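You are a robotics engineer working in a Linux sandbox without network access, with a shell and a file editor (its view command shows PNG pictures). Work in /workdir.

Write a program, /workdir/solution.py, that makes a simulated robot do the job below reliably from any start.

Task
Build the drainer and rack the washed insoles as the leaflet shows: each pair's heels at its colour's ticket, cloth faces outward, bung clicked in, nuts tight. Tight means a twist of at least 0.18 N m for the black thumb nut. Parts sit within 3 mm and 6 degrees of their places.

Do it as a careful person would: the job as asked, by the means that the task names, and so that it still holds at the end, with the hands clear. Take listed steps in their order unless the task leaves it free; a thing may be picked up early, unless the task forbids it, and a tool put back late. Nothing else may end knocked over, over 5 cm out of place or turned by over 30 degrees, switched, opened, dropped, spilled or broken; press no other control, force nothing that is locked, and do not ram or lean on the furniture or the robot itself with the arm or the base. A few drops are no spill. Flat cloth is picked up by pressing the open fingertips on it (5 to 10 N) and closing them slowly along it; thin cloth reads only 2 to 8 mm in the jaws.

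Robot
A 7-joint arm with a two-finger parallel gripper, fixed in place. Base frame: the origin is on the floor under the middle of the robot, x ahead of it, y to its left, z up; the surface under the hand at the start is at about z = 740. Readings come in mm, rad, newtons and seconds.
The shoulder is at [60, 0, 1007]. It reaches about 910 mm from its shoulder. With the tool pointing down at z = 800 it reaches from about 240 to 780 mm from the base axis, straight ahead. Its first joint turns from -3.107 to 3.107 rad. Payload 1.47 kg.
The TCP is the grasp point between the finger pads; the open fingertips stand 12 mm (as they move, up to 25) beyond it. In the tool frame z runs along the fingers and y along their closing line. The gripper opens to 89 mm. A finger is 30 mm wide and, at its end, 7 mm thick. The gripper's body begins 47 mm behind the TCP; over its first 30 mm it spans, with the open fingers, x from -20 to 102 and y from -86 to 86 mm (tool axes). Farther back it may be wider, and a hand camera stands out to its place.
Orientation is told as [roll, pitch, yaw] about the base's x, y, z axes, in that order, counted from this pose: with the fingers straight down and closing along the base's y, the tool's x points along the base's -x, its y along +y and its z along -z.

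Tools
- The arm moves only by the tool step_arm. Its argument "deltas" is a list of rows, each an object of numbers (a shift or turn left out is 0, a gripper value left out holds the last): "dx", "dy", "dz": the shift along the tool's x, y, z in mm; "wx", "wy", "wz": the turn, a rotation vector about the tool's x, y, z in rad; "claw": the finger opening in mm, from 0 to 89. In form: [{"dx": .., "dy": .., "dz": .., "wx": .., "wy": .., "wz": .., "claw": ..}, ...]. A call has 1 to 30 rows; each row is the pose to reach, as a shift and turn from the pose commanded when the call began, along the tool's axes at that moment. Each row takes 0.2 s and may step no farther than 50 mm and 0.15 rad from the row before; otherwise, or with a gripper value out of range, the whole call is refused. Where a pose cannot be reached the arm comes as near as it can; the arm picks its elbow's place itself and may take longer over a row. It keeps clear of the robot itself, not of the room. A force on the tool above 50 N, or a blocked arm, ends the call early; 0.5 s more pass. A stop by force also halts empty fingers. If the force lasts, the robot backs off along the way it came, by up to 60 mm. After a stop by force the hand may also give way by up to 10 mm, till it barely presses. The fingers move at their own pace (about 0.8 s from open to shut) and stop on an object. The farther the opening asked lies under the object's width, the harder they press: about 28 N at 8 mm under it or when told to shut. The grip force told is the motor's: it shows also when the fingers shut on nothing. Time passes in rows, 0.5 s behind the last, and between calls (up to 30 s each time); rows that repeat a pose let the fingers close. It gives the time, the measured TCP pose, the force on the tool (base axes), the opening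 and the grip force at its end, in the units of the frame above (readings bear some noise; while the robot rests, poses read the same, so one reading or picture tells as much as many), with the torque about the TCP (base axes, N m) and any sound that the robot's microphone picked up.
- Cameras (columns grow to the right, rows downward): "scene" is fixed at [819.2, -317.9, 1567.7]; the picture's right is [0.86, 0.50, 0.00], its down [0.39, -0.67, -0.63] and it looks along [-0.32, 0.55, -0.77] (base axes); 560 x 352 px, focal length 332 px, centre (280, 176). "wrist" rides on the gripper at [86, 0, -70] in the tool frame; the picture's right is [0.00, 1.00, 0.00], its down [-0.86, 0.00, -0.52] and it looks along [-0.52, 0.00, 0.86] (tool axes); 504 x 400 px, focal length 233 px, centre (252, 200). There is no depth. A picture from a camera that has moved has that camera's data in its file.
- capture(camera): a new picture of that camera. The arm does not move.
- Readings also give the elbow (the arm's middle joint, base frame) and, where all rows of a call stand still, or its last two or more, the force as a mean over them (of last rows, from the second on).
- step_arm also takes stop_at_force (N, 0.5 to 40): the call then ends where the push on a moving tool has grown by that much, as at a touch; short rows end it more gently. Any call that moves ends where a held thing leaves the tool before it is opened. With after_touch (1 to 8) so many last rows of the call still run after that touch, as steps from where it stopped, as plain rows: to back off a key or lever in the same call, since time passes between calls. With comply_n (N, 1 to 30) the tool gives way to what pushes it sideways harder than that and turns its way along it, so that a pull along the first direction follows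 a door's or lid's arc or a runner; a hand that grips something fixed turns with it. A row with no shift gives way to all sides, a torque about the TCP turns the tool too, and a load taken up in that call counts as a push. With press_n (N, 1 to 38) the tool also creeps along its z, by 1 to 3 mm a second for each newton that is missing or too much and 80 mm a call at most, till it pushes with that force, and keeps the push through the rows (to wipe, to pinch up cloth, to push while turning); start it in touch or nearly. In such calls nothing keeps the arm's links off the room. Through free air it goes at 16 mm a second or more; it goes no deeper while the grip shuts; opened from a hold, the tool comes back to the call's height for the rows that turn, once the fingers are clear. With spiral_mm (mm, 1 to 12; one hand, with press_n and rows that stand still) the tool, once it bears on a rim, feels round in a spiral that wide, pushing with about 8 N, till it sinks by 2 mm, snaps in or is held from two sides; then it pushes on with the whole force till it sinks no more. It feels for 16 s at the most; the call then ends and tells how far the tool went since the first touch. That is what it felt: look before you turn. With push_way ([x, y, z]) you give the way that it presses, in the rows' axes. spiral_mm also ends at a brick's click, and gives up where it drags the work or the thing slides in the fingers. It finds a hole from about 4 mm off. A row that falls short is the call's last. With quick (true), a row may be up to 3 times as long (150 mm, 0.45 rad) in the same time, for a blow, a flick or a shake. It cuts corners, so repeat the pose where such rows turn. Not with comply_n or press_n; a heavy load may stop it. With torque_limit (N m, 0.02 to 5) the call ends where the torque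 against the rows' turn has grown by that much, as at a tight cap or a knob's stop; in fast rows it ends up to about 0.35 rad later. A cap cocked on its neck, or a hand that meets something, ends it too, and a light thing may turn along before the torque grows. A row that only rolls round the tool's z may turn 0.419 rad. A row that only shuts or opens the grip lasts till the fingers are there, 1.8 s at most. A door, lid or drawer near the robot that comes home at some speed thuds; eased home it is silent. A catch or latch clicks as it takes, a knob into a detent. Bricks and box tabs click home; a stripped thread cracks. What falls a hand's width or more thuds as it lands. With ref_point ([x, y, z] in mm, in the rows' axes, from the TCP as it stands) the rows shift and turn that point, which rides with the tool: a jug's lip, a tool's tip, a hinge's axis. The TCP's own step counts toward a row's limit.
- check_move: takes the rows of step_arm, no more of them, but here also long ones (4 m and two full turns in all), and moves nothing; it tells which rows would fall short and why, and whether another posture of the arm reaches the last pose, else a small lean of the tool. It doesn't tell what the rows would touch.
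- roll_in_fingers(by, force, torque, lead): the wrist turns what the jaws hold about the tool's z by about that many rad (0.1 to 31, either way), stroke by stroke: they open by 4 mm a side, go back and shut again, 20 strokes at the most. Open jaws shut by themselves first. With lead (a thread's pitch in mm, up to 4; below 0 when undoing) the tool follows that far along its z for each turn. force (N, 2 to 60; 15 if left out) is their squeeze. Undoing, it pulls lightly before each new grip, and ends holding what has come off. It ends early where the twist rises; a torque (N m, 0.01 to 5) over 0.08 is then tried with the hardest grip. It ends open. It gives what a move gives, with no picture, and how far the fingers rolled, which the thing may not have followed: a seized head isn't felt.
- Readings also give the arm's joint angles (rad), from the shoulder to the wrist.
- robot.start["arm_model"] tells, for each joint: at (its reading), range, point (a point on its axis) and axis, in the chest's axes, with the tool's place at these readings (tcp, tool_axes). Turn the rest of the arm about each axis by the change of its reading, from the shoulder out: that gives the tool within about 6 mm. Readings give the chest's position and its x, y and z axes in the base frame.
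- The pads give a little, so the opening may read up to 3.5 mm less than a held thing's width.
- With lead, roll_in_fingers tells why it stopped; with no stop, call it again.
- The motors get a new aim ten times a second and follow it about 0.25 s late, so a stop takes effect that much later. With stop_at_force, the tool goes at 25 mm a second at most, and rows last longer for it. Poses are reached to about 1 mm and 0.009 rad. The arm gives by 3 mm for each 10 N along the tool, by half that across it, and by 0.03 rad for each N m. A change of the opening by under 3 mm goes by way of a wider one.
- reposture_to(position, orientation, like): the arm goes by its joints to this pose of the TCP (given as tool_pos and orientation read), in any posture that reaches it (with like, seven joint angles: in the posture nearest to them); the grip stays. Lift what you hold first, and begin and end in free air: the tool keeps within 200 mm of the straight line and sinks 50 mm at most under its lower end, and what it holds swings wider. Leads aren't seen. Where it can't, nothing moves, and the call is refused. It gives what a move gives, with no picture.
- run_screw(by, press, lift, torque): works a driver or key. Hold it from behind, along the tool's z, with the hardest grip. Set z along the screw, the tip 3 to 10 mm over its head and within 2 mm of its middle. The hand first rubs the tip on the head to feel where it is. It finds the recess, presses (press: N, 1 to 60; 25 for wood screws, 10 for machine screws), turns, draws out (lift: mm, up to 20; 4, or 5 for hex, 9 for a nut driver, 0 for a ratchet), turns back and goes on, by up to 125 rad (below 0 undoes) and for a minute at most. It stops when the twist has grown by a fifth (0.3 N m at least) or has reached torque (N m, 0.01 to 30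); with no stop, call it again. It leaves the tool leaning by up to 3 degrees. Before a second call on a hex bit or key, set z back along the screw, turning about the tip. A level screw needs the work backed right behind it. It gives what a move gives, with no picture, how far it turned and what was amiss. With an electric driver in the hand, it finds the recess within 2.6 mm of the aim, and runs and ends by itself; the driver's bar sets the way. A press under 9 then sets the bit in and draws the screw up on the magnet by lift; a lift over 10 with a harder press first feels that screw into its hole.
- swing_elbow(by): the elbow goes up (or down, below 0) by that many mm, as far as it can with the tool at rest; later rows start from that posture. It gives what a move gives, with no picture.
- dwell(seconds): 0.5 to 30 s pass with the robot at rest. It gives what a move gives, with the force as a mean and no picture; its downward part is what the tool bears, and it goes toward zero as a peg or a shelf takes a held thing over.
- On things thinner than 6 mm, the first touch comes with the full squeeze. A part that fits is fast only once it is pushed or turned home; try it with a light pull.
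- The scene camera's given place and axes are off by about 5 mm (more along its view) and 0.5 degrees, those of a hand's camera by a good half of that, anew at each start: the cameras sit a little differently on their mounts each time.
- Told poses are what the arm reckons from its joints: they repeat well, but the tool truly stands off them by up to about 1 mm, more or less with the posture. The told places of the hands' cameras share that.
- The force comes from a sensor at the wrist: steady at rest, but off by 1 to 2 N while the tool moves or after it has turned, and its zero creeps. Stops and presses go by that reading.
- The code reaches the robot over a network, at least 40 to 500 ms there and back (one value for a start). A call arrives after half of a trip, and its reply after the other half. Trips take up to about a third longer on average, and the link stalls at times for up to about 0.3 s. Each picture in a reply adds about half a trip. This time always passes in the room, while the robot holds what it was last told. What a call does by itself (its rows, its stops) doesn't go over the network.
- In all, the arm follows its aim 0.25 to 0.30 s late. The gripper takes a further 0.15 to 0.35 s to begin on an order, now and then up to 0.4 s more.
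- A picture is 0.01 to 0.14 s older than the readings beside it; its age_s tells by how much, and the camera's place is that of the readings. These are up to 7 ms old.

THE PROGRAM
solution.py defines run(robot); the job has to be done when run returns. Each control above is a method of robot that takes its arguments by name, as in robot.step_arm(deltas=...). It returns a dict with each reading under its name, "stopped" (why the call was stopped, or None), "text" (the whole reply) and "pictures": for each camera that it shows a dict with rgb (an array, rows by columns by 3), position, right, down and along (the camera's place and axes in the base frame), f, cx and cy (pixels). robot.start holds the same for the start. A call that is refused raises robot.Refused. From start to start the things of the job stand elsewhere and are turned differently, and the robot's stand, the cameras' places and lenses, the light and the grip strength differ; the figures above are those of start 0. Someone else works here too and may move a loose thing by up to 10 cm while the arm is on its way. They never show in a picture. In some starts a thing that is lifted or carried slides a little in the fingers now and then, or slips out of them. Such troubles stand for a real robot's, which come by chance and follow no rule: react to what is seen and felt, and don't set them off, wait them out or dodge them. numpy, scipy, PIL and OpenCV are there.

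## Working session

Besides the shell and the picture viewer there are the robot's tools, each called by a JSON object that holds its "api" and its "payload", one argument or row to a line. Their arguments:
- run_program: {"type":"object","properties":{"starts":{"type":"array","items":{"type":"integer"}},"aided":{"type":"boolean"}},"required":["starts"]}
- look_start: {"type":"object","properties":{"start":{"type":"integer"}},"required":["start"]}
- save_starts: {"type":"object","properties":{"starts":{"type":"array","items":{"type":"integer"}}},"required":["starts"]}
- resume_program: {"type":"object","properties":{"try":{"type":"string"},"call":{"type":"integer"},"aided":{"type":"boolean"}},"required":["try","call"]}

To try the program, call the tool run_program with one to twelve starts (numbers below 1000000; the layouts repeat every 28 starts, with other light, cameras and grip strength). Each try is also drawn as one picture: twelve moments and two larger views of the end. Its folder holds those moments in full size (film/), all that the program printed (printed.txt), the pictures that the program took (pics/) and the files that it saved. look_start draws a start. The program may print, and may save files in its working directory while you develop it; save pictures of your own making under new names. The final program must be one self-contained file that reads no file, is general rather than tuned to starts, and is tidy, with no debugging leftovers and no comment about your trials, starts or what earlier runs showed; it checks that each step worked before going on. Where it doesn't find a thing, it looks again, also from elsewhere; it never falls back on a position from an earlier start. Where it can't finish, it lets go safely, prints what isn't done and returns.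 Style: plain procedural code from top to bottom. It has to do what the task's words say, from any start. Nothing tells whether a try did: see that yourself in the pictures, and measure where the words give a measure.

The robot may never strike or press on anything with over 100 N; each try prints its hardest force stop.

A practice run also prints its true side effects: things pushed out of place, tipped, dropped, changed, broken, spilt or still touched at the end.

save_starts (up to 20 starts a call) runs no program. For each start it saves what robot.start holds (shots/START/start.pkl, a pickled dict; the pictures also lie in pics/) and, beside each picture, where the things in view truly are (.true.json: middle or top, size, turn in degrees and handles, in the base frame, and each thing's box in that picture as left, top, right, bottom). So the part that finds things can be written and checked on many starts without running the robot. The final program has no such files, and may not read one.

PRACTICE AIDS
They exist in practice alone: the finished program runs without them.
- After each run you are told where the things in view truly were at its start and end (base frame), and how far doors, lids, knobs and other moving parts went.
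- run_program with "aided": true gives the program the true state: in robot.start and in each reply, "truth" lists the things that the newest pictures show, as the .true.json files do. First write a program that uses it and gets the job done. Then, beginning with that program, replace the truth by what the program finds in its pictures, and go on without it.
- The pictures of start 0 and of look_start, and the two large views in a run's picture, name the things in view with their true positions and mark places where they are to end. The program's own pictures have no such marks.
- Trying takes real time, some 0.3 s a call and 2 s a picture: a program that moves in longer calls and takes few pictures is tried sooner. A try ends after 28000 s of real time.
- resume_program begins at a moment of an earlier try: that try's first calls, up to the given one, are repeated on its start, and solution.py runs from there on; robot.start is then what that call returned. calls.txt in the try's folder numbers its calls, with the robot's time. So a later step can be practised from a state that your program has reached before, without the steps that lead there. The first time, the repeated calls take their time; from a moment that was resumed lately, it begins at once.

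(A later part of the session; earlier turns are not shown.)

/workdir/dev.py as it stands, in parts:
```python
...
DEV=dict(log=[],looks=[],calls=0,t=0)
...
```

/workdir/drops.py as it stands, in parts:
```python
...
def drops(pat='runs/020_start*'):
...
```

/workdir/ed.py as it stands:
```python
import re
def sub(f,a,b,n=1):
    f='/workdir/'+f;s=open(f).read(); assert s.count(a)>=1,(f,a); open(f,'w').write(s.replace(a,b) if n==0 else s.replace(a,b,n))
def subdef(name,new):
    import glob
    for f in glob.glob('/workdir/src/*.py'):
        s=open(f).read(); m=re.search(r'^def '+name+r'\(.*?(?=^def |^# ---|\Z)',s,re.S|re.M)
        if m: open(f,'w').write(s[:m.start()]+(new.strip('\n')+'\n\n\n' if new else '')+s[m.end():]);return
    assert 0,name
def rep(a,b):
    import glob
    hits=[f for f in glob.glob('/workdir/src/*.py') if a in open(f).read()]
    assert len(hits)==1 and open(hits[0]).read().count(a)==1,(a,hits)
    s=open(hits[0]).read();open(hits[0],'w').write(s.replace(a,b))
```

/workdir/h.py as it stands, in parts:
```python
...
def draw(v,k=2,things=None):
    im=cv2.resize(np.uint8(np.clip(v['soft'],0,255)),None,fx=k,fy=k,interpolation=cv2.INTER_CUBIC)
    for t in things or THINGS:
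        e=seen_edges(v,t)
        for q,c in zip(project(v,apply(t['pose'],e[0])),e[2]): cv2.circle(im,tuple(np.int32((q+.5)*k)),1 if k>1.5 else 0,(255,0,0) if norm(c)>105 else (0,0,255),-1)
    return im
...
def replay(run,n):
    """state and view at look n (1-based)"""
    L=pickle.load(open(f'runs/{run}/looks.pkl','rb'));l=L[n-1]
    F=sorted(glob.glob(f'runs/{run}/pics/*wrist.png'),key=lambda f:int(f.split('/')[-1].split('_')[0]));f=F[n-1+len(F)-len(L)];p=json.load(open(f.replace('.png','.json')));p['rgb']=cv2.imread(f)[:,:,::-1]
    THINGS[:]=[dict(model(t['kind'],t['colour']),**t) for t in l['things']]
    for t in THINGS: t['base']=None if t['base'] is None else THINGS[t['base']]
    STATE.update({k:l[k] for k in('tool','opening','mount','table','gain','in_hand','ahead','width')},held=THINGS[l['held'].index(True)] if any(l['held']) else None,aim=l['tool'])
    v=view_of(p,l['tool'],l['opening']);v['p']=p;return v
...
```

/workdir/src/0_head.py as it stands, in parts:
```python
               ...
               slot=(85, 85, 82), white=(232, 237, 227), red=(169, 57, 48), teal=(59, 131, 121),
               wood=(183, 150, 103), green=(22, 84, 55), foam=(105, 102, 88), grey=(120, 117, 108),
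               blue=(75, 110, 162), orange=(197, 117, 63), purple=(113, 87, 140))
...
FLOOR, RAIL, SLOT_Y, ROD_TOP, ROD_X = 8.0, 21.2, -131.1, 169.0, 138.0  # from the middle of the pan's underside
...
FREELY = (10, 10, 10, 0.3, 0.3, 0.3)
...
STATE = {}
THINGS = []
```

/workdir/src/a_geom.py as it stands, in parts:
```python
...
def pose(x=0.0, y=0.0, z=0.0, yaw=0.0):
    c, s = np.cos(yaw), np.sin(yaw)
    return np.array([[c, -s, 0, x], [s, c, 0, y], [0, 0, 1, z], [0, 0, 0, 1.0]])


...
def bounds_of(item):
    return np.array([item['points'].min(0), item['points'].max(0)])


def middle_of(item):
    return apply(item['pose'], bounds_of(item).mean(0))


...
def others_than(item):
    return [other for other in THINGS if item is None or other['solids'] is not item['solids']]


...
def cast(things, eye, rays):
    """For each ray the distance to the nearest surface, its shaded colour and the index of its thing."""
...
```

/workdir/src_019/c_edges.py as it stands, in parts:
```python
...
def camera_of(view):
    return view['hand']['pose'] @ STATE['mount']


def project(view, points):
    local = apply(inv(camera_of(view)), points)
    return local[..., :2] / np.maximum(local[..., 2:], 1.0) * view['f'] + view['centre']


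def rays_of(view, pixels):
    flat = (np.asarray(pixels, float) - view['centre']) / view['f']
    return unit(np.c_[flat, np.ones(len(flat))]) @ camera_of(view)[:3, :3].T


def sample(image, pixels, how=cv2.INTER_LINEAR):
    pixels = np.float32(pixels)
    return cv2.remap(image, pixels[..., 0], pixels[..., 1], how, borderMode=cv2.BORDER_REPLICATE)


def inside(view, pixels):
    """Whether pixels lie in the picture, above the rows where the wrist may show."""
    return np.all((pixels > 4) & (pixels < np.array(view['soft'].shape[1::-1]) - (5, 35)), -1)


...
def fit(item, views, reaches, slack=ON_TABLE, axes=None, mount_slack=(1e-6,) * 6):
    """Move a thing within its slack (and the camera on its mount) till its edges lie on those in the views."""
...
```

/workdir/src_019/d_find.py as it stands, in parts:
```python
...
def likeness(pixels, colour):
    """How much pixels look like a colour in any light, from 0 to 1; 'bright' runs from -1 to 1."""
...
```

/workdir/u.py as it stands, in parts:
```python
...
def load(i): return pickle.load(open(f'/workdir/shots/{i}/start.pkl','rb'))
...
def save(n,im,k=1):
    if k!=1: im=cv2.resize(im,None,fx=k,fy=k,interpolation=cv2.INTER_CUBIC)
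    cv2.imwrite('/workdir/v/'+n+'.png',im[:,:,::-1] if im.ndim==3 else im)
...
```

View /workdir/v/a.png

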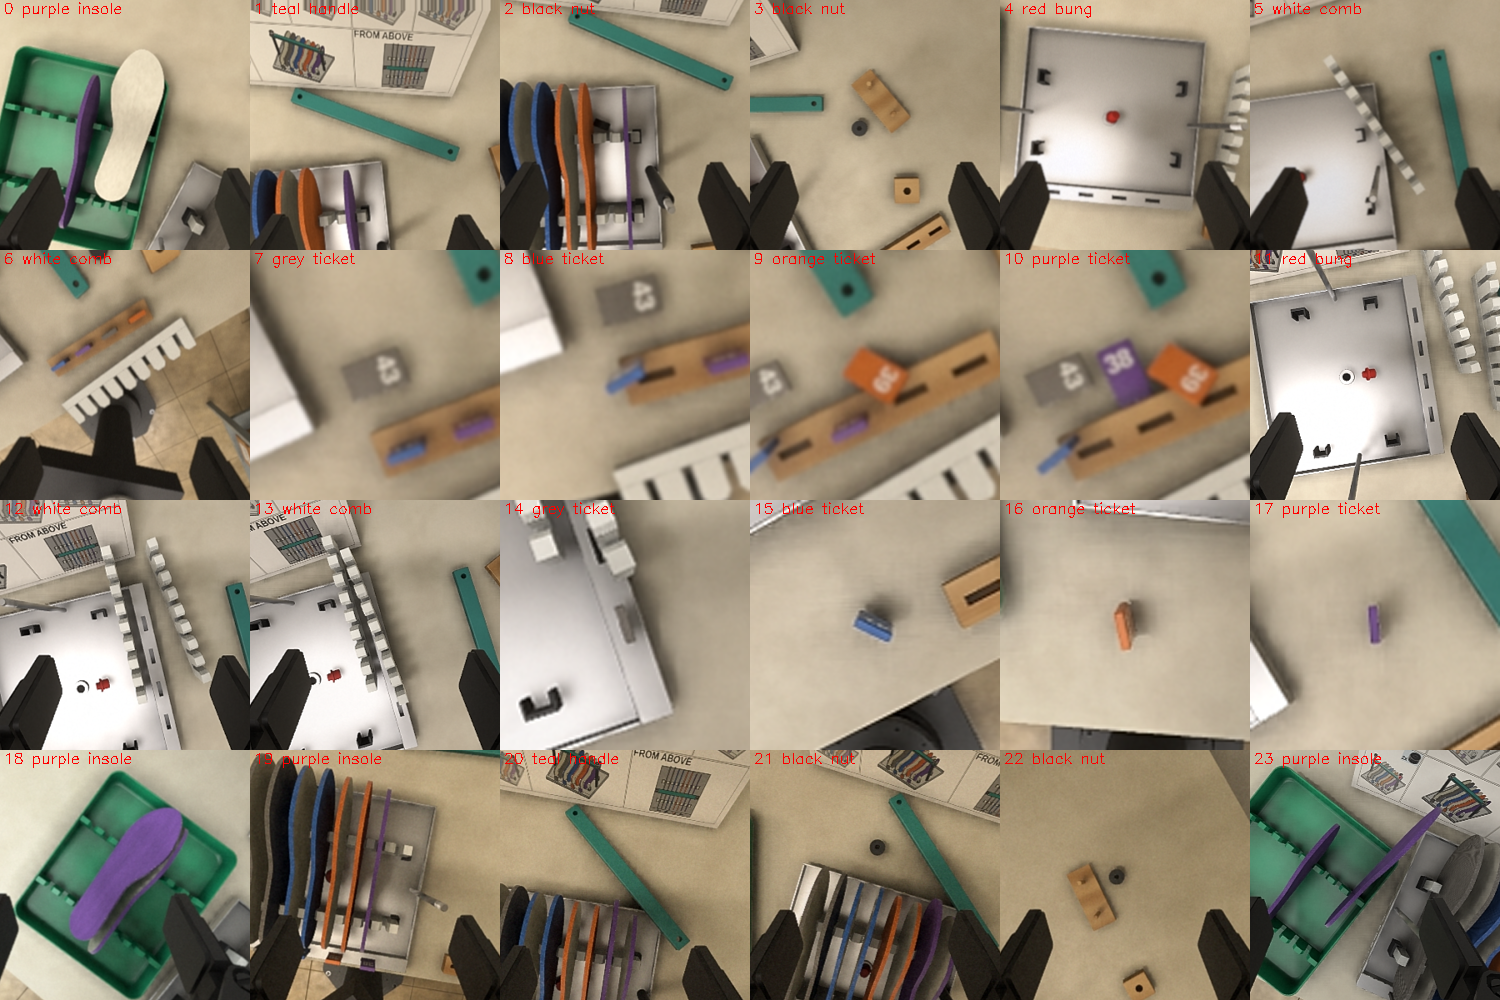

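View /workdir/v/b.png

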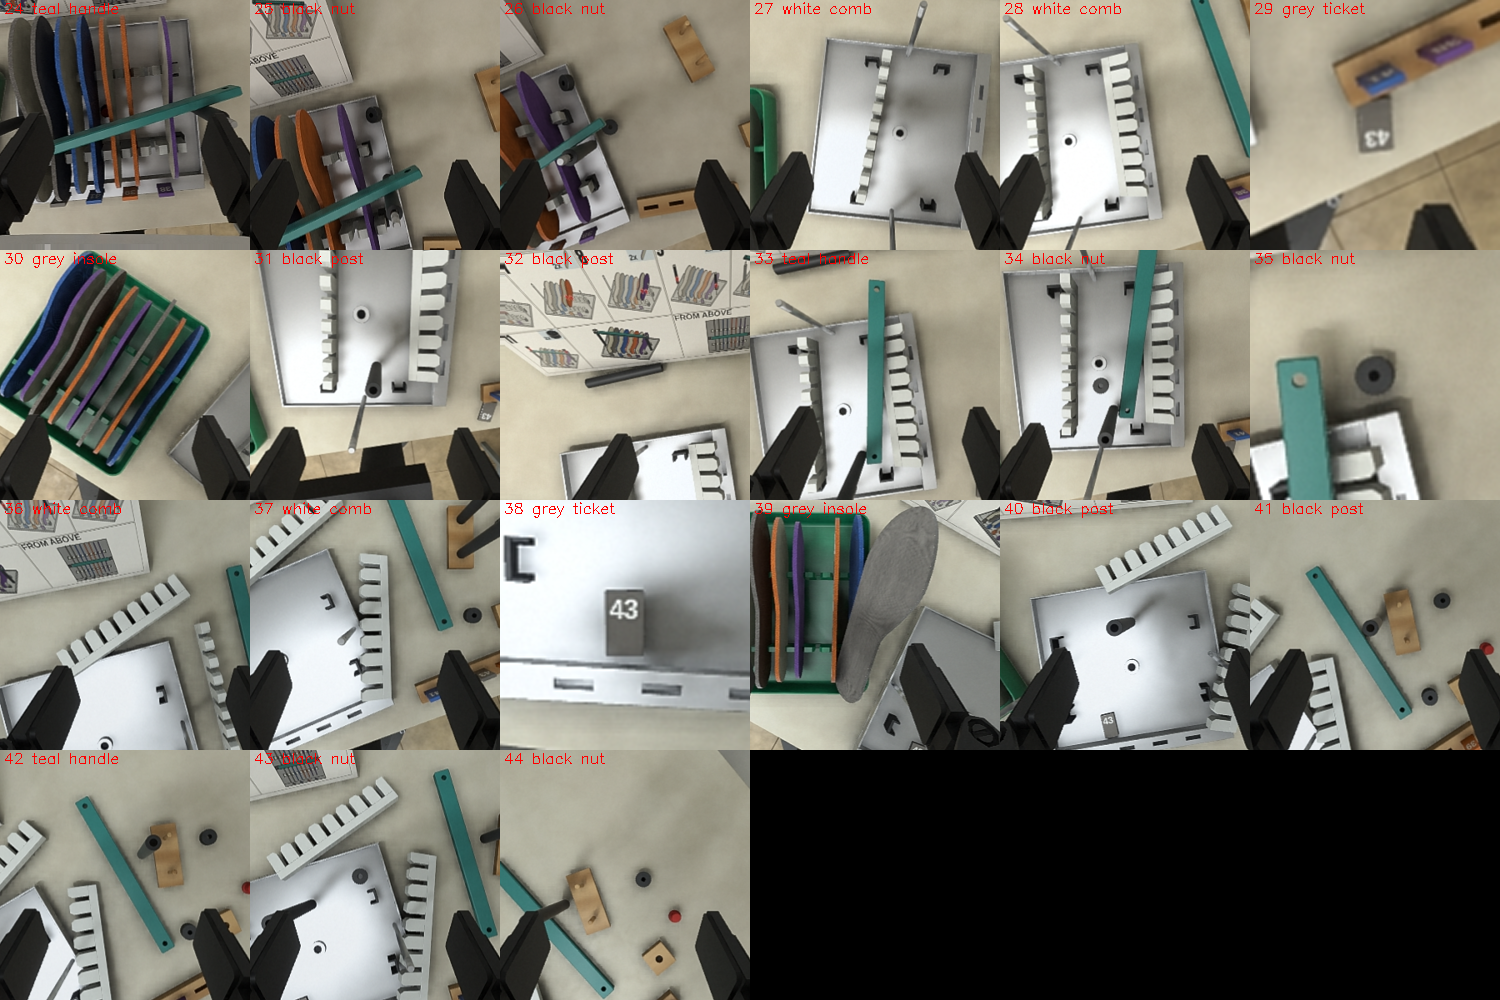

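```bash
cd /workdir && cat > src/d_free.py <<'E'
# ---------------------------------------------------------------- finding a fallen part in any pose

def clues_of(view, part):
    """For every other pixel: its colour, its likeness to the part, and how far off the part could show there."""
    rows, columns = np.indices(view['soft'].shape[:2])[:, ::2, ::2]
    pixels, scene = np.c_[columns.ravel(), rows.ravel()], others_than(part) + [view['hand']]
    depth, _, owner = cast(scene, camera_of(view)[:3, 3], rays_of(view, pixels))
    misleading = [index for index, item in enumerate(scene) if item['kind'] == 'leaflet' or item.get('colour') == part['colour']]
    doubt = np.float32(np.isin(owner, misleading)).reshape(rows.shape)
    size = view['soft'].shape[1::-1]
    depth = cv2.resize(np.float32(depth * inside(view, pixels)).reshape(rows.shape), size, interpolation=cv2.INTER_NEAREST)
    doubt = cv2.resize(cv2.dilate(doubt, None), size)
    looks = dict(comb=['comb'], insole=[part['colour'], 'cream']).get(part['kind'], [part['colour']])
    alike = np.max([likeness(view['soft'], colour) for colour in looks], 0) * (1 - 0.7 * doubt)
    return np.dstack([np.log(view['soft'] + 30), alike, depth])


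def outline_scores(part, frames, views, clues):
    """For many poses at once, how well the views show the part's colour just inside its outline and not outside."""
    edges = np.float32(part['edges'][np.random.default_rng(0).permutation(len(part['edges']))[:200]])
    point, face1, face2 = edges[:, 0], edges[:, 2], edges[:, 3]
    total, count = 0, 0
    for view, clue in zip(views, clues):
        relative = np.float32(inv(camera_of(view)) @ frames)
        eyes = inv(relative)[:, :3, 3]
        which, edge = np.nonzero((eyes @ face1.T > np.sum(face1 * point, 1)) != (eyes @ face2.T > np.sum(face2 * point, 1)))
        sides = []
        for out in (-1.7, 2.2):
            local = (relative[:, :3, :3].reshape(-1, 3) @ (point + out * (face1 + face2)).T).reshape(len(frames), 3, -1)
            local = local[which, :, edge] + relative[which, :3, 3]
            pixel = local[:, :2] / np.maximum(local[:, 2:], 1) * view['f'] + view['centre'] + 0.5
            column, row = np.int32(np.clip(pixel, 0, np.array(clue.shape[1::-1]) - 1)).T
            sides.append(clue[row, column])
        inner, outer = sides
        shown = norm(local, axis=1) < inner[:, 4] + 5
        contrast = np.tanh(2.5 * norm(inner[:, :3] - outer[:, :3], axis=1))
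        value = inner[:, 3] * (0.25 + 0.45 * contrast + 0.3 * (1 - outer[:, 3]))
        total = total + np.bincount(which, shown * value, len(frames))
        count = count + np.bincount(which, 0.5 + 0.5 * shown, len(frames))
    sunk = STATE['table'] - (frames[:, 2, :3] @ point.T).min(1) - frames[:, 2, 3]
    return total / count - 0.02 * np.maximum(sunk - 1, 0)


def twists(shifts, turns):
    frames = np.tile(np.eye(4), (len(shifts), 1, 1))
    frames[:, :3, :3], frames[:, :3, 3] = Rotation.from_rotvec(turns).as_matrix(), shifts
    return frames


def first_guesses(part, views, clues, span, rng):
    """Poses at random that put a point of the part where all views show its colour, and some near its last pose."""
    centre = middle_of(part)
    spots = rng.uniform((*centre[:2] - span, STATE['table']), (*centre[:2] + span, STATE['table'] + ROD_TOP), (300000, 3))
    votes, voters = 0, 0.5
    for view, clue in zip(views, clues):
        alike, depth = sample(clue[..., 3:], project(view, spots).reshape(500, -1, 2)).reshape(-1, 2).T
        shown = norm(spots - camera_of(view)[:3, 3], axis=1) < depth
        votes, voters = votes + alike * shown, voters + 0.2 + 0.8 * shown
    chance = (votes / voters) ** 8 + 1e-12
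    spots = spots[rng.choice(len(spots), 9000, p=chance / chance.sum())]
    tilts = rng.normal(0, 0.12, (9000, 3)) + np.outer(rng.choice((0, 0, 0, 0.5, 1, 1.57, 1.57, 2.1, 3.14), 9000), (1, 0, 0))
    frames = twists(spots, np.outer(rng.uniform(-np.pi, np.pi, 9000), (0, 0, 1))) @ twists(0 * spots, tilts * rng.choice((-1, 1), (9000, 1)))
    frames[::3, :3, :3] = (twists(0 * spots[::3], rng.normal(0, (0.03, 0.03, 0.2), (3000, 3))) @ part['pose'] @ twists(0 * spots[::3], tilts[::3] * rng.choice((-1, 1), (3000, 1))))[:, :3, :3]
    return frames @ twists(-rng.choice(part['points'], 9000), 0 * spots)


def search_freely(part, views, span):
    """Set a part to the pose, upright or not, at which the views show it best, and tell how well they do."""
    rng, clues, middle = np.random.default_rng(len(views)), [clues_of(view, part) for view in views], pose(*bounds_of(part).mean(0))
    frames = np.vstack([[part['pose']], first_guesses(part, views, clues, span, rng)])
    scores = outline_scores(part, frames, views, clues)
    size = np.ptp(part['points'], axis=0)
    levers = np.sqrt(size @ size - size ** 2) / 2
    for step, count in zip(np.geomspace(4 + size.max() / 25, 0.7, 30), np.geomspace(300, 16, 30).astype(int)):
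        frames = frames[np.argsort(-scores)[:count]]
        moves = rng.normal(0, step, (count, 12, 6)) * (rng.random((count, 12, 6)) < 0.5)
        moves[:, 0] = 0
        moves = moves.reshape(-1, 6)
        frames = np.repeat(frames, 12, 0) @ middle @ twists(moves[:, :3], moves[:, 3:] / levers) @ inv(middle)
        scores = outline_scores(part, frames, views, clues)
        best = scores.reshape(count, 12).argmax(1) + 12 * np.arange(count)
        frames, scores = frames[best], scores[best]
    tried = []
    for index in np.argsort(-scores)[:6]:
        part['pose'] = frames[index]
        edges = fit(part, views, (4, 3, 2), FREELY, part['pose'] @ middle)
        tried.append((edges + outline_scores(part, part['pose'][None], views, clues)[0], edges, part['pose'], scores[index]))
    score, edges, part['pose'], _ = max(tried, key=lambda entry: entry[0])
    STATE['tried'] = tried #DEV
    return score - edges, edges


E
python - <<'E'
from ed import *
rep("green=(22, 84, 55), foam=(105, 102, 88), grey=(120, 117, 108),","green=(22, 84, 55), foam=(105, 102, 88), cream=(235, 238, 215), comb=(205, 212, 205), grey=(120, 117, 108),")
E
cat > t17.py <<'E'
__name__='x';exec(open('drops.py').read())
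D=drops();sel=eval(sys.argv[1]);res=pickle.load(open('v/res.pkl','rb')) if os.path.exists('v/res.pkl') else {}
ims=[]
for k in sel:
    d=D[k];V=[replay(d['run'],d['n']+j) for j in (6,5,4,3,2,1)][::-1];part=THINGS[d['i']];t=d['t']
    for j,e in enumerate(D[:k]):
        if e['run']==d['run'] and j in res: THINGS[e['i']]['pose']=res[j]
    t0=time.time();s1=search_freely(part,V[:3],130+np.ptp(part['points'],axis=0).max()/3);m1=middle_of(part);t1=time.time()-t0
    s2=search_freely(part,V[3:]+V[:1],20+np.ptp(part['points'],axis=0).max()/2);res[k]=part['pose']
    print(k,d['colour'],d['kind'],np.array(s1),np.array(s2),m1-middle_of(part),'|',t and middle_of(part)-t['centre'],'%.0f'%np.degrees(np.arccos(part['pose'][2,2])),t and t['tilt'],'%.0fs'%t1,flush=True)
    v=V[0];c=project(v,middle_of(part));r=40 if d['kind'] in('ticket','nut','bung') else 130
    im=cv2.resize(cv2.getRectSubPix(draw(v,3 if r==40 else 1,[part]),(2*r*(3 if r==40 else 1),)*2,tuple(map(float,(c+.5)*(3 if r==40 else 1)))),(250,250),interpolation=cv2.INTER_CUBIC);cv2.putText(im,f"{k}",(3,13),0,.5,(255,0,0),1);save(f'd{k}',im)
r2=pickle.load(open('v/res.pkl','rb')) if os.path.exists('v/res.pkl') else {}
r2.update({k:res[k] for k in sel});pickle.dump(r2,open('v/res.pkl','wb'))
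E
cat > t18.py <<'E'
__name__='x';exec(open('drops.py').read())
D=drops()
for k,pts in ((0,[(226,693,784)]),(6,[(392+8,69+12,754)]),(18,[(540,320,801)]),(39,[(273,538,848)]),(7,[(421,209,746)]),(38,[(296,290,754)])):
    for j in (1,2,3,4):
        v=replay(D[k]['run'],D[k]['n']+j);print(k,sample(v['soft'],project(v,pts)[None])[0,0].round(),end=' ')
    print()
E
export OMP_NUM_THREADS=1; python t18.py; (timeout 570 python t17.py "range(0,23)" > v/o1.txt 2>&1 & timeout 570 python t17.py "range(23,45)" > v/o2.txt 2>&1; wait); cat v/o1.txt v/o2.txt | sed 's/  */ /g'
```

```text
0 [235. 236. 213.] 0 [248. 250. 229.] 0 [224. 224. 202.] 0 [232. 233. 212.] 
6 [228. 235. 223.] 6 [238. 246. 237.] 6 [225. 229. 218.] 6 [244. 251. 241.] 
18 [115.  83. 150.] 18 [135.  98. 175.] 18 [135.  96. 173.] 18 [128.  93. 164.] 
39 [99. 97. 89.] 39 [121. 120. 110.] 39 [123. 122. 113.] 39 [124. 122. 114.] 
7 [127. 123. 113.] 7 [122. 119. 107.] 7 [119. 115. 104.] 7 [140. 137. 127.] 
38 [111. 108.  99.] 38 [187. 188. 184.] 38 [111. 108.  99.] 38 [166. 168. 163.] 
0 purple insole [0.8 0.54] [0.84 0.56] [-0.09 0.13 -0.26] | [-0.12 -0.45 0.76] 90 90 4s
1 teal handle [0.31 0.42] [0.46 0.29] [ 1.54 -4.49 -8.52] | [-2.98 3.76 7.13] 57 0 3s
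2 black nut [0.56 0.51] [0.6 0.53] [ 5.15 2.76 12.8 ] | None 79 None 2s
3 black nut [0.8 0.86] [0.82 0.87] [-0.13 -0.2 0.24] | None 2 None 2s
4 red bung [0.68 0.69] [0.69 0.67] [-0.31 -0.09 -0.35] | None 22 None 3s
5 white comb [0.54 0.48] [0.56 0.46] [ 0.25 -0.09 -0.12] | [-0.91 0.27 -0.59] 1 0 3s
6 white comb [0.66 0.73] [0.69 0.73] [0.09 0.02 0.31] | [-0.95 -0.28 -1.21] 89 90 3s
7 grey ticket [0.53 0.55] [0.55 0.51] [-0.1 -0.05 -0.87] | [ 0.73 -0.09 -0.22] 91 90 1s
8 blue ticket [0.28 0.42] [0.47 0.5 ] [ 2.99 -7.61 2.02] | [-1.34 -1.39 -1.64] 5 0 1s
9 orange ticket [0.61 0.38] [0.67 0.33] [ 0.11 -0.21 -1.47] | [ 1.17 -0.76 -1.51] 115 66 1s
10 purple ticket [0.43 0.32] [0.57 0.47] [-5.47 -5.05 15.69] | [ 0.24 -0.09 -1.09] 91 90 1s
11 red bung [0.7 0.78] [0.71 0.6 ] [ 0.14 -0.37 1.91] | None 33 None 2s
12 white comb [0.49 0.48] [0.47 0.59] [-20.06 -19.53 -1.24] | [-0.58 -0.14 -1.17] 4 4 3s
13 white comb [0.34 0.34] [0.43 0.4 ] [-42.38 -43.48 19.71] | [ 1.06 0.96 14.77] 170 0 3s
14 grey ticket [0.61 0.6 ] [0.59 0.74] [ 1. -2.17 10.58] | [0.55 0.39 0. ] 1 0 1s
15 blue ticket [0.34 0.74] [0.48 0.59] [ 1.74 -0.31 0.71] | [-1.54 0.74 -1.05] 4 0 1s
16 orange ticket [0.52 0.77] [0.66 0.68] [-0.09 0.24 -0.11] | [ 0.05 -0.07 -0.23] 179 0 1s
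17 purple ticket [0.48 0.84] [0.49 0.82] [ 0.06 0.25 -0.19] | [-0.23 0.25 -0.58] 0 0 1s
18 purple insole [0.61 0.59] [0.63 0.64] [-0.05 0.53 0.4 ] | [0.85 0.31 0.1 ] 52 51 3s
19 purple insole [0.43 0.09] [0.47 0.35] [140.75 54.68 35.38] | [7.45 7.24 3.48] 6 0 3s
20 teal handle [0.52 0.34] [0.52 0.3 ] [ 0.19 0.54 -0.51] | [ 2.71 -8.07 4.98] 48 7 3s
21 black nut [0.71 0.87] [0.72 0.84] [-0.04 -0.07 -0.45] | None 6 None 2s
22 black nut [0.73 0.89] [0.76 0.87] [ 0.07 0.01 -0.17] | None 179 None 2s
23 purple insole [0.35 0.1 ] [0.42 0.27] [58.72 45.81 -5.25] | [-174.12 146.09 -5.13] 148 16 4s
24 teal handle [0.4 0.64] [0.43 0.56] [-0.29 -0.49 -1.79] | [-0.4 0.51 -1.38] 93 93 4s
25 black nut [0.8 0.89] [0.81 0.91] [-0.1 -0.18 -0.5 ] | None 44 None 2s
26 black nut [0.65 0.85] [0.68 0.84] [0.08 0.03 0.68] | None 1 None 2s
27 white comb [0.47 0.38] [0.54 0.37] [ 0.24 0.45 -11.23] | [-1.06 -1.06 26.01] 176 0 3s
28 white comb [0.59 0.73] [0.57 0.73] [0.19 0.2 1.22] | [-0.77 0.71 -1.39] 71 70 3s
29 grey ticket [0.55 0.35] [0.37 0.53] [ 63.6 -17.29 17.77] | [126.48 248.62 17.46] 89 90 1s
30 grey insole [0.41 0.33] [0.45 0.35] [ 2.76 -0.2 0.39] | [49.11 -1.21 -0.26] 1 0 4s
31 black post [0.81 0.83] [0.82 0.82] [ 0.05 -0.16 0.04] | [-0.88 -0.15 -0.91] 0 0 2s
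32 black post [0.87 0.81] [0.88 0.77] [-0.26 0.09 0.55] | [-0.03 0.45 -1.94] 90 90 2s
33 teal handle [0.47 0.34] [0.51 0.29] [-0.28 4.64 2.65] | [-6.2 -0.23 4.75] 52 167 3s
34 black nut [0.68 0.77] [0.73 0.76] [ 0.1 -0.12 0.59] | None 121 None 2s
35 black nut [0.7 0.81] [0.83 0.86] [-0.06 0.15 -1.03] | [-0.26 -0.42 -0.35] 2 0 2s
36 white comb [0.65 0.84] [0.64 0.85] [-0.18 -0.1 0.41] | [ 0.4 0.5 -0.92] 100 100 3s
37 white comb [0.57 0.66] [0.66 0.77] [-24.92 -12.34 3.47] | [-0.44 0.76 -0.6 ] 76 75 3s
38 grey ticket [0.55 0.38] [0.45 0.27] [ 65.35 -13.23 6.41] | [ 64.21 -87.06 17. ] 118 90 1s
39 grey insole [0.66 0.6 ] [0.66 0.65] [-0.09 0.09 -0.28] | [0.22 1.37 0.73] 41 41 3s
40 black post [0.82 0.86] [0.89 0.89] [-0.58 0.49 -0.69] | [0.22 0.82 0.09] 0 0 2s
41 black post [0.7 0.79] [0.81 0.8 ] [-0.46 0.11 0.15] | [ 0.64 0.23 -0.47] 0 0 2s
42 teal handle [0.4 0.33] [0.51 0.28] [-0.54 2.08 0.58] | [-4.82 -2.57 10.97] 61 0 3s
43 black nut [0.85 0.87] [0.84 0.86] [0.06 0.07 0.08] | None 2 None 2s
44 black nut [0.89 0.9 ] [0.88 0.88] [-0.34 -0.05 -0.42] | None 1 None 2s
```

```bash
cd /workdir && ls && wc -l src/* && cat build.sh && cat src/0_head.py src/a_geom.py
```

```text
G
L
ba.py
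base.py
build.sh
d6.py
dev.py
drops.py
e1.py
e2.py
e3.py
ed.py
ex1.py
ex2.py
geo.pkl
geo.py
h.py
lf.py
mkres.py
mont.py
pics
res.py
runs
shots
solution.py
src
src_016
src_019
start0
t1.py
t10.py
t11.py
t12.py
t13.py
t14.py
t15.py
t16.py
t17.py
t18.py
t2.py
t3.py
t4.py
t5.py
t6.py
t7.py
t8.py
t9.py
u.py
v
v1.py
v2.py
x1.py
x2.py
x3.py
x4.py
   53 src/0_head.py
  133 src/a_geom.py
  105 src/b_models.py
  132 src/c_edges.py
  175 src/d_find.py
   92 src/d_free.py
  254 src/e_arm.py
  153 src/f_plan.py
   88 src/g_job.py
   76 src/h_track.py
  385 src/i_work.py
 1646 total
#!/bin/bash
cd /workdir
if [ "$1" = final ]; then cat src/*.py | grep -v '#DEV' > solution.py; else cat src/*.py dev.py $1 > solution.py; fi
python -c "import ast;ast.parse(open('solution.py').read())" && wc -l solution.py
"""Build the insole drainer and rack the insoles as the leaflet shows.

Every thing is a set of prisms with a pose (a 4 x 4 frame, in mm). Things are found by their colours in
the wrist camera's pictures and placed exactly by their edges. Each part is looked at again before it is
gripped and before it is set in, is felt home, and is looked at once more afterwards.
"""
import itertools

import cv2
import numpy as np
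from numpy.linalg import inv, norm
from scipy.ndimage import maximum_filter1d
from scipy.optimize import linear_sum_assignment
from scipy.spatial.transform import Rotation

SHOULDER = np.array([60.0, 0.0, 1007.0])
MAST = 1.75  # the bearing beyond which the folded arm would meet the robot's own mast
DOWN = np.diag([1.0, -1.0, -1.0, 1.0])
COLOURS = dict(table=(195, 190, 165), steel=(196, 199, 194), black=(56, 56, 53), hole=(20, 20, 18),
               slot=(85, 85, 82), white=(232, 237, 227), red=(169, 57, 48), teal=(59, 131, 121),
               wood=(183, 150, 103), green=(22, 84, 55), foam=(105, 102, 88), cream=(235, 238, 215), comb=(205, 212, 205), grey=(120, 117, 108),
               blue=(75, 110, 162), orange=(197, 117, 63), purple=(113, 87, 140))
PAIRS = dict(grey=268, blue=258, orange=250, purple=240)  # lengths, in the leaflet's order from the left
SOLE = [(-100, 0), (-111, 2.2), (-120.5, 8.5), (-126.8, 18), (-129, 29), (-126.8, 40), (-120.5, 49.5), (-111, 55.8),
        (-100, 58), (-55, 58), (-15, 58), (10, 68), (38, 81), (62, 85), (85, 83), (105, 77), (120, 68),
        (127, 59), (129, 50), (126, 39), (117, 26), (103, 13.5), (85, 4), (65, 0)]  # outline at length 258
SLOTS = (-84, -28, 28, 84)  # the tickets' places along the pan's rail
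FLOOR, RAIL, SLOT_Y, ROD_TOP, ROD_X = 8.0, 21.2, -131.1, 169.0, 138.0  # from the middle of the pan's underside

# How far a fit may move a thing: shifts (mm) and turns (rad) along and about x, y and z.
ON_TABLE = (30, 30, 0.01, 1e-5, 1e-5, 0.3)
IN_SLOT = (5, 2, 0.01, 0.03, 1e-5, 0.03)
ACROSS_SLOT = (0.01, 2, 0.01, 0.03, 1e-5, 0.03)
FREELY = (10, 10, 10, 0.3, 0.3, 0.3)

ROUND = ('bung', 'nut', 'post')
FREEING = dict(insole=90, post=80)  # how far a part goes straight up to come free
ENTRY = dict(bung=6, comb=21, ticket=11, insole=34, post=161, handle=26, nut=7)  # how far it goes into its seat
# How much too high the hand may stop when a part that slid in the fingers is home.
PLAY = dict(bung=13, comb=4, ticket=8, insole=31, post=12, handle=6, nut=4.5)
# The tilts about its x at which a fallen part comes to rest.
TIPS = dict(bung=(0.876, 1.834, np.pi), post=(np.pi / 2,), ticket=(np.pi / 2,), comb=(np.pi / 2,))
HALF_SPAN = dict(comb=115, handle=ROD_X, insole=60)  # from the middle of a long part to where it is seated
# Shifts at which to feel for a seat: mostly along the pads, since a part can slide only that way.
SHIFTS = sorted(itertools.product(np.arange(-5.6, 6), (0, 0.9, -0.9)), key=lambda xy: np.hypot(xy[0] - 0.5, 3 * xy[1]))
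THREAD = 6.8  # mm of thread that a nut runs down, at 1 mm a turn
TIGHT = 0.22  # N m felt at the wrist: the 0.18 asked for and a margin
SEEN = 0.3  # the share of its edges that must show for a thing to count as seen

STATE = {}
THINGS = []


# ---------------------------------------------------------------- poses and shapes

def pose(x=0.0, y=0.0, z=0.0, yaw=0.0):
    c, s = np.cos(yaw), np.sin(yaw)
    return np.array([[c, -s, 0, x], [s, c, 0, y], [0, 0, 1, z], [0, 0, 0, 1.0]])


def twist(shift=(0, 0, 0), turn=(0, 0, 0)):
    frame = np.eye(4)
    frame[:3, :3] = Rotation.from_rotvec(np.array(turn, float)).as_matrix()
    frame[:3, 3] = shift
    return frame


def apply(frame, points):
    return np.asarray(points, float) @ frame[:3, :3].T + frame[:3, 3]


def raised(frame, height):
    return pose(z=height) @ frame


def turn_of(frame):
    return Rotation.from_matrix(frame[:3, :3]).as_rotvec()


def yaw_of(frame):
    return np.arctan2(frame[1, 0], frame[0, 0])


def unit(vectors):
    return vectors / np.maximum(norm(vectors, axis=-1, keepdims=True), 1e-9)


def rectangle(x0, x1, y0, y1):
    return [(x0, y0), (x1, y0), (x1, y1), (x0, y1)]


def circle(radius, x=0.0, y=0.0, corners=20):
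    angles = np.arange(corners) * 2 * np.pi / corners
    return np.c_[x + radius * np.cos(angles), y + radius * np.sin(angles)]


def prism(outline, low, high, colour, axis=2, caps=None):
    """An outline drawn out along z (axis 2) or y (axis 1), with points along all its edges."""
    outline = np.array(outline, float)
    ahead = np.roll(outline, -1, 0)
    if np.sum(outline[:, 0] * ahead[:, 1] - outline[:, 1] * ahead[:, 0]) < 0:
        outline = outline[::-1]
    sides = np.roll(outline, -1, 0) - outline
    normals = unit(np.c_[sides[:, 1], -sides[:, 0], np.zeros(len(sides))])
    rows = []
    for i, (corner, side) in enumerate(zip(outline, sides)):
        count = int(norm(side) ** 0.7 / 1.9) + 1
        for part in (np.arange(count) + 0.5) / count:
            rows.append([(*(corner + part * side), high), (*unit(side), 0), normals[i], (0, 0, 1)])
            if high - low > 0.5:
                rows.append([(*(corner + part * side), low), (*unit(side), 0), normals[i], (0, 0, -1)])
        count = int((high - low) ** 0.7 / 1.9 + 0.5)
        for part in (np.arange(count) + 0.5) / max(count, 1):
            rows.append([(*corner, low + part * (high - low)), (0, 0, 1), normals[i - 1], normals[i]])
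    order = [0, 1, 2] if axis == 2 else [0, 2, 1]
    bounds = np.array([(*outline.min(0), low), (*outline.max(0), high)])
    return dict(outline=outline, sides=sides, order=order, bounds=bounds, edges=np.array(rows)[:, :, order],
                normals=np.vstack([normals, (0, 0, -1), (0, 0, 1)])[:, order],
                colours=np.array([COLOURS[colour]] * len(sides) + [COLOURS[caps or colour]] * 2, float))


def bored(radius, bore, low, high, colour):
    return [prism(circle(radius), low, high, colour), prism(circle(bore), high, high + 0.05, 'hole')]


def thing(kind, solids, frame, **more):
    edges = np.vstack([solid['edges'] for solid in solids])
    return dict(kind=kind, solids=solids, pose=frame, edges=edges, points=edges[:, 0], **more)


def bounds_of(item):
    return np.array([item['points'].min(0), item['points'].max(0)])


def middle_of(item):
    return apply(item['pose'], bounds_of(item).mean(0))


def on_end(item):
    return item['kind'] == 'comb' and abs(item['pose'][2, 0]) > 0.9


def others_than(item):
    return [other for other in THINGS if item is None or other['solids'] is not item['solids']]


def set_pose(item, frame):
    """Give a thing a new pose; what stands on it goes along."""
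    for other in THINGS:
        if other['base'] is item:
            set_pose(other, frame @ inv(item['pose']) @ other['pose'])
    item['pose'] = frame


def cast(things, eye, rays):
    """For each ray the distance to the nearest surface, its shaded colour and the index of its thing."""
    depth = np.where(rays[:, 2] < -1e-3, (STATE['table'] - eye[2]) / np.minimum(rays[:, 2], -1e-3), 1e5) + 1.0
    colour = np.tile(np.array(COLOURS['table'], float), (len(rays), 1))
    owner = np.full(len(rays), -1)
    for index, item in enumerate(things):
        start, ways = apply(inv(item['pose']), eye), rays @ item['pose'][:3, :3] + 1e-9
        for solid in item['solids']:
            origin, way = start[solid['order']], ways[:, solid['order']]
            first, second = (solid['bounds'][0] - origin) / way, (solid['bounds'][1] - origin) / way
            enter, leave = np.minimum(first, second), np.maximum(first, second)
            near = np.flatnonzero(np.maximum(enter.max(1), 0) < np.minimum(leave.min(1), depth))
            if not len(near):
                continue
            way, enter, leave = way[near], enter[near, 2:], leave[near, 2:]
            offset, sides = solid['outline'] - origin[:2], solid['sides']
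            cross = way[:, :1] * sides[:, 1] - way[:, 1:2] * sides[:, 0] + 1e-15
            reach = (offset[:, 0] * sides[:, 1] - offset[:, 1] * sides[:, 0]) / cross
            part = (offset[:, 0] * way[:, 1:2] - offset[:, 1] * way[:, :1]) / cross
            crossed = (part >= 0) & (part < 1) & (reach > enter)
            hits = np.where(crossed & (reach < leave) & (reach > 0), reach, np.inf)
            on_cap = (crossed.sum(1) % 2 == 1) & (enter[:, 0] > 0)
            face = np.where(on_cap, len(sides) + (way[:, 2] < 0), hits.argmin(1))
            reach = np.where(on_cap, enter[:, 0], hits.min(1))
            closer = reach < depth[near]
            near, face = near[closer], face[closer]
            upward = np.clip(solid['normals'][face] @ item['pose'][2, :3], 0, 1)
            depth[near], owner[near] = reach[closer], index
            colour[near] = solid['colours'][face] * (0.65 + 0.35 * upward)[:, None]
    return depth, colour, owner
```

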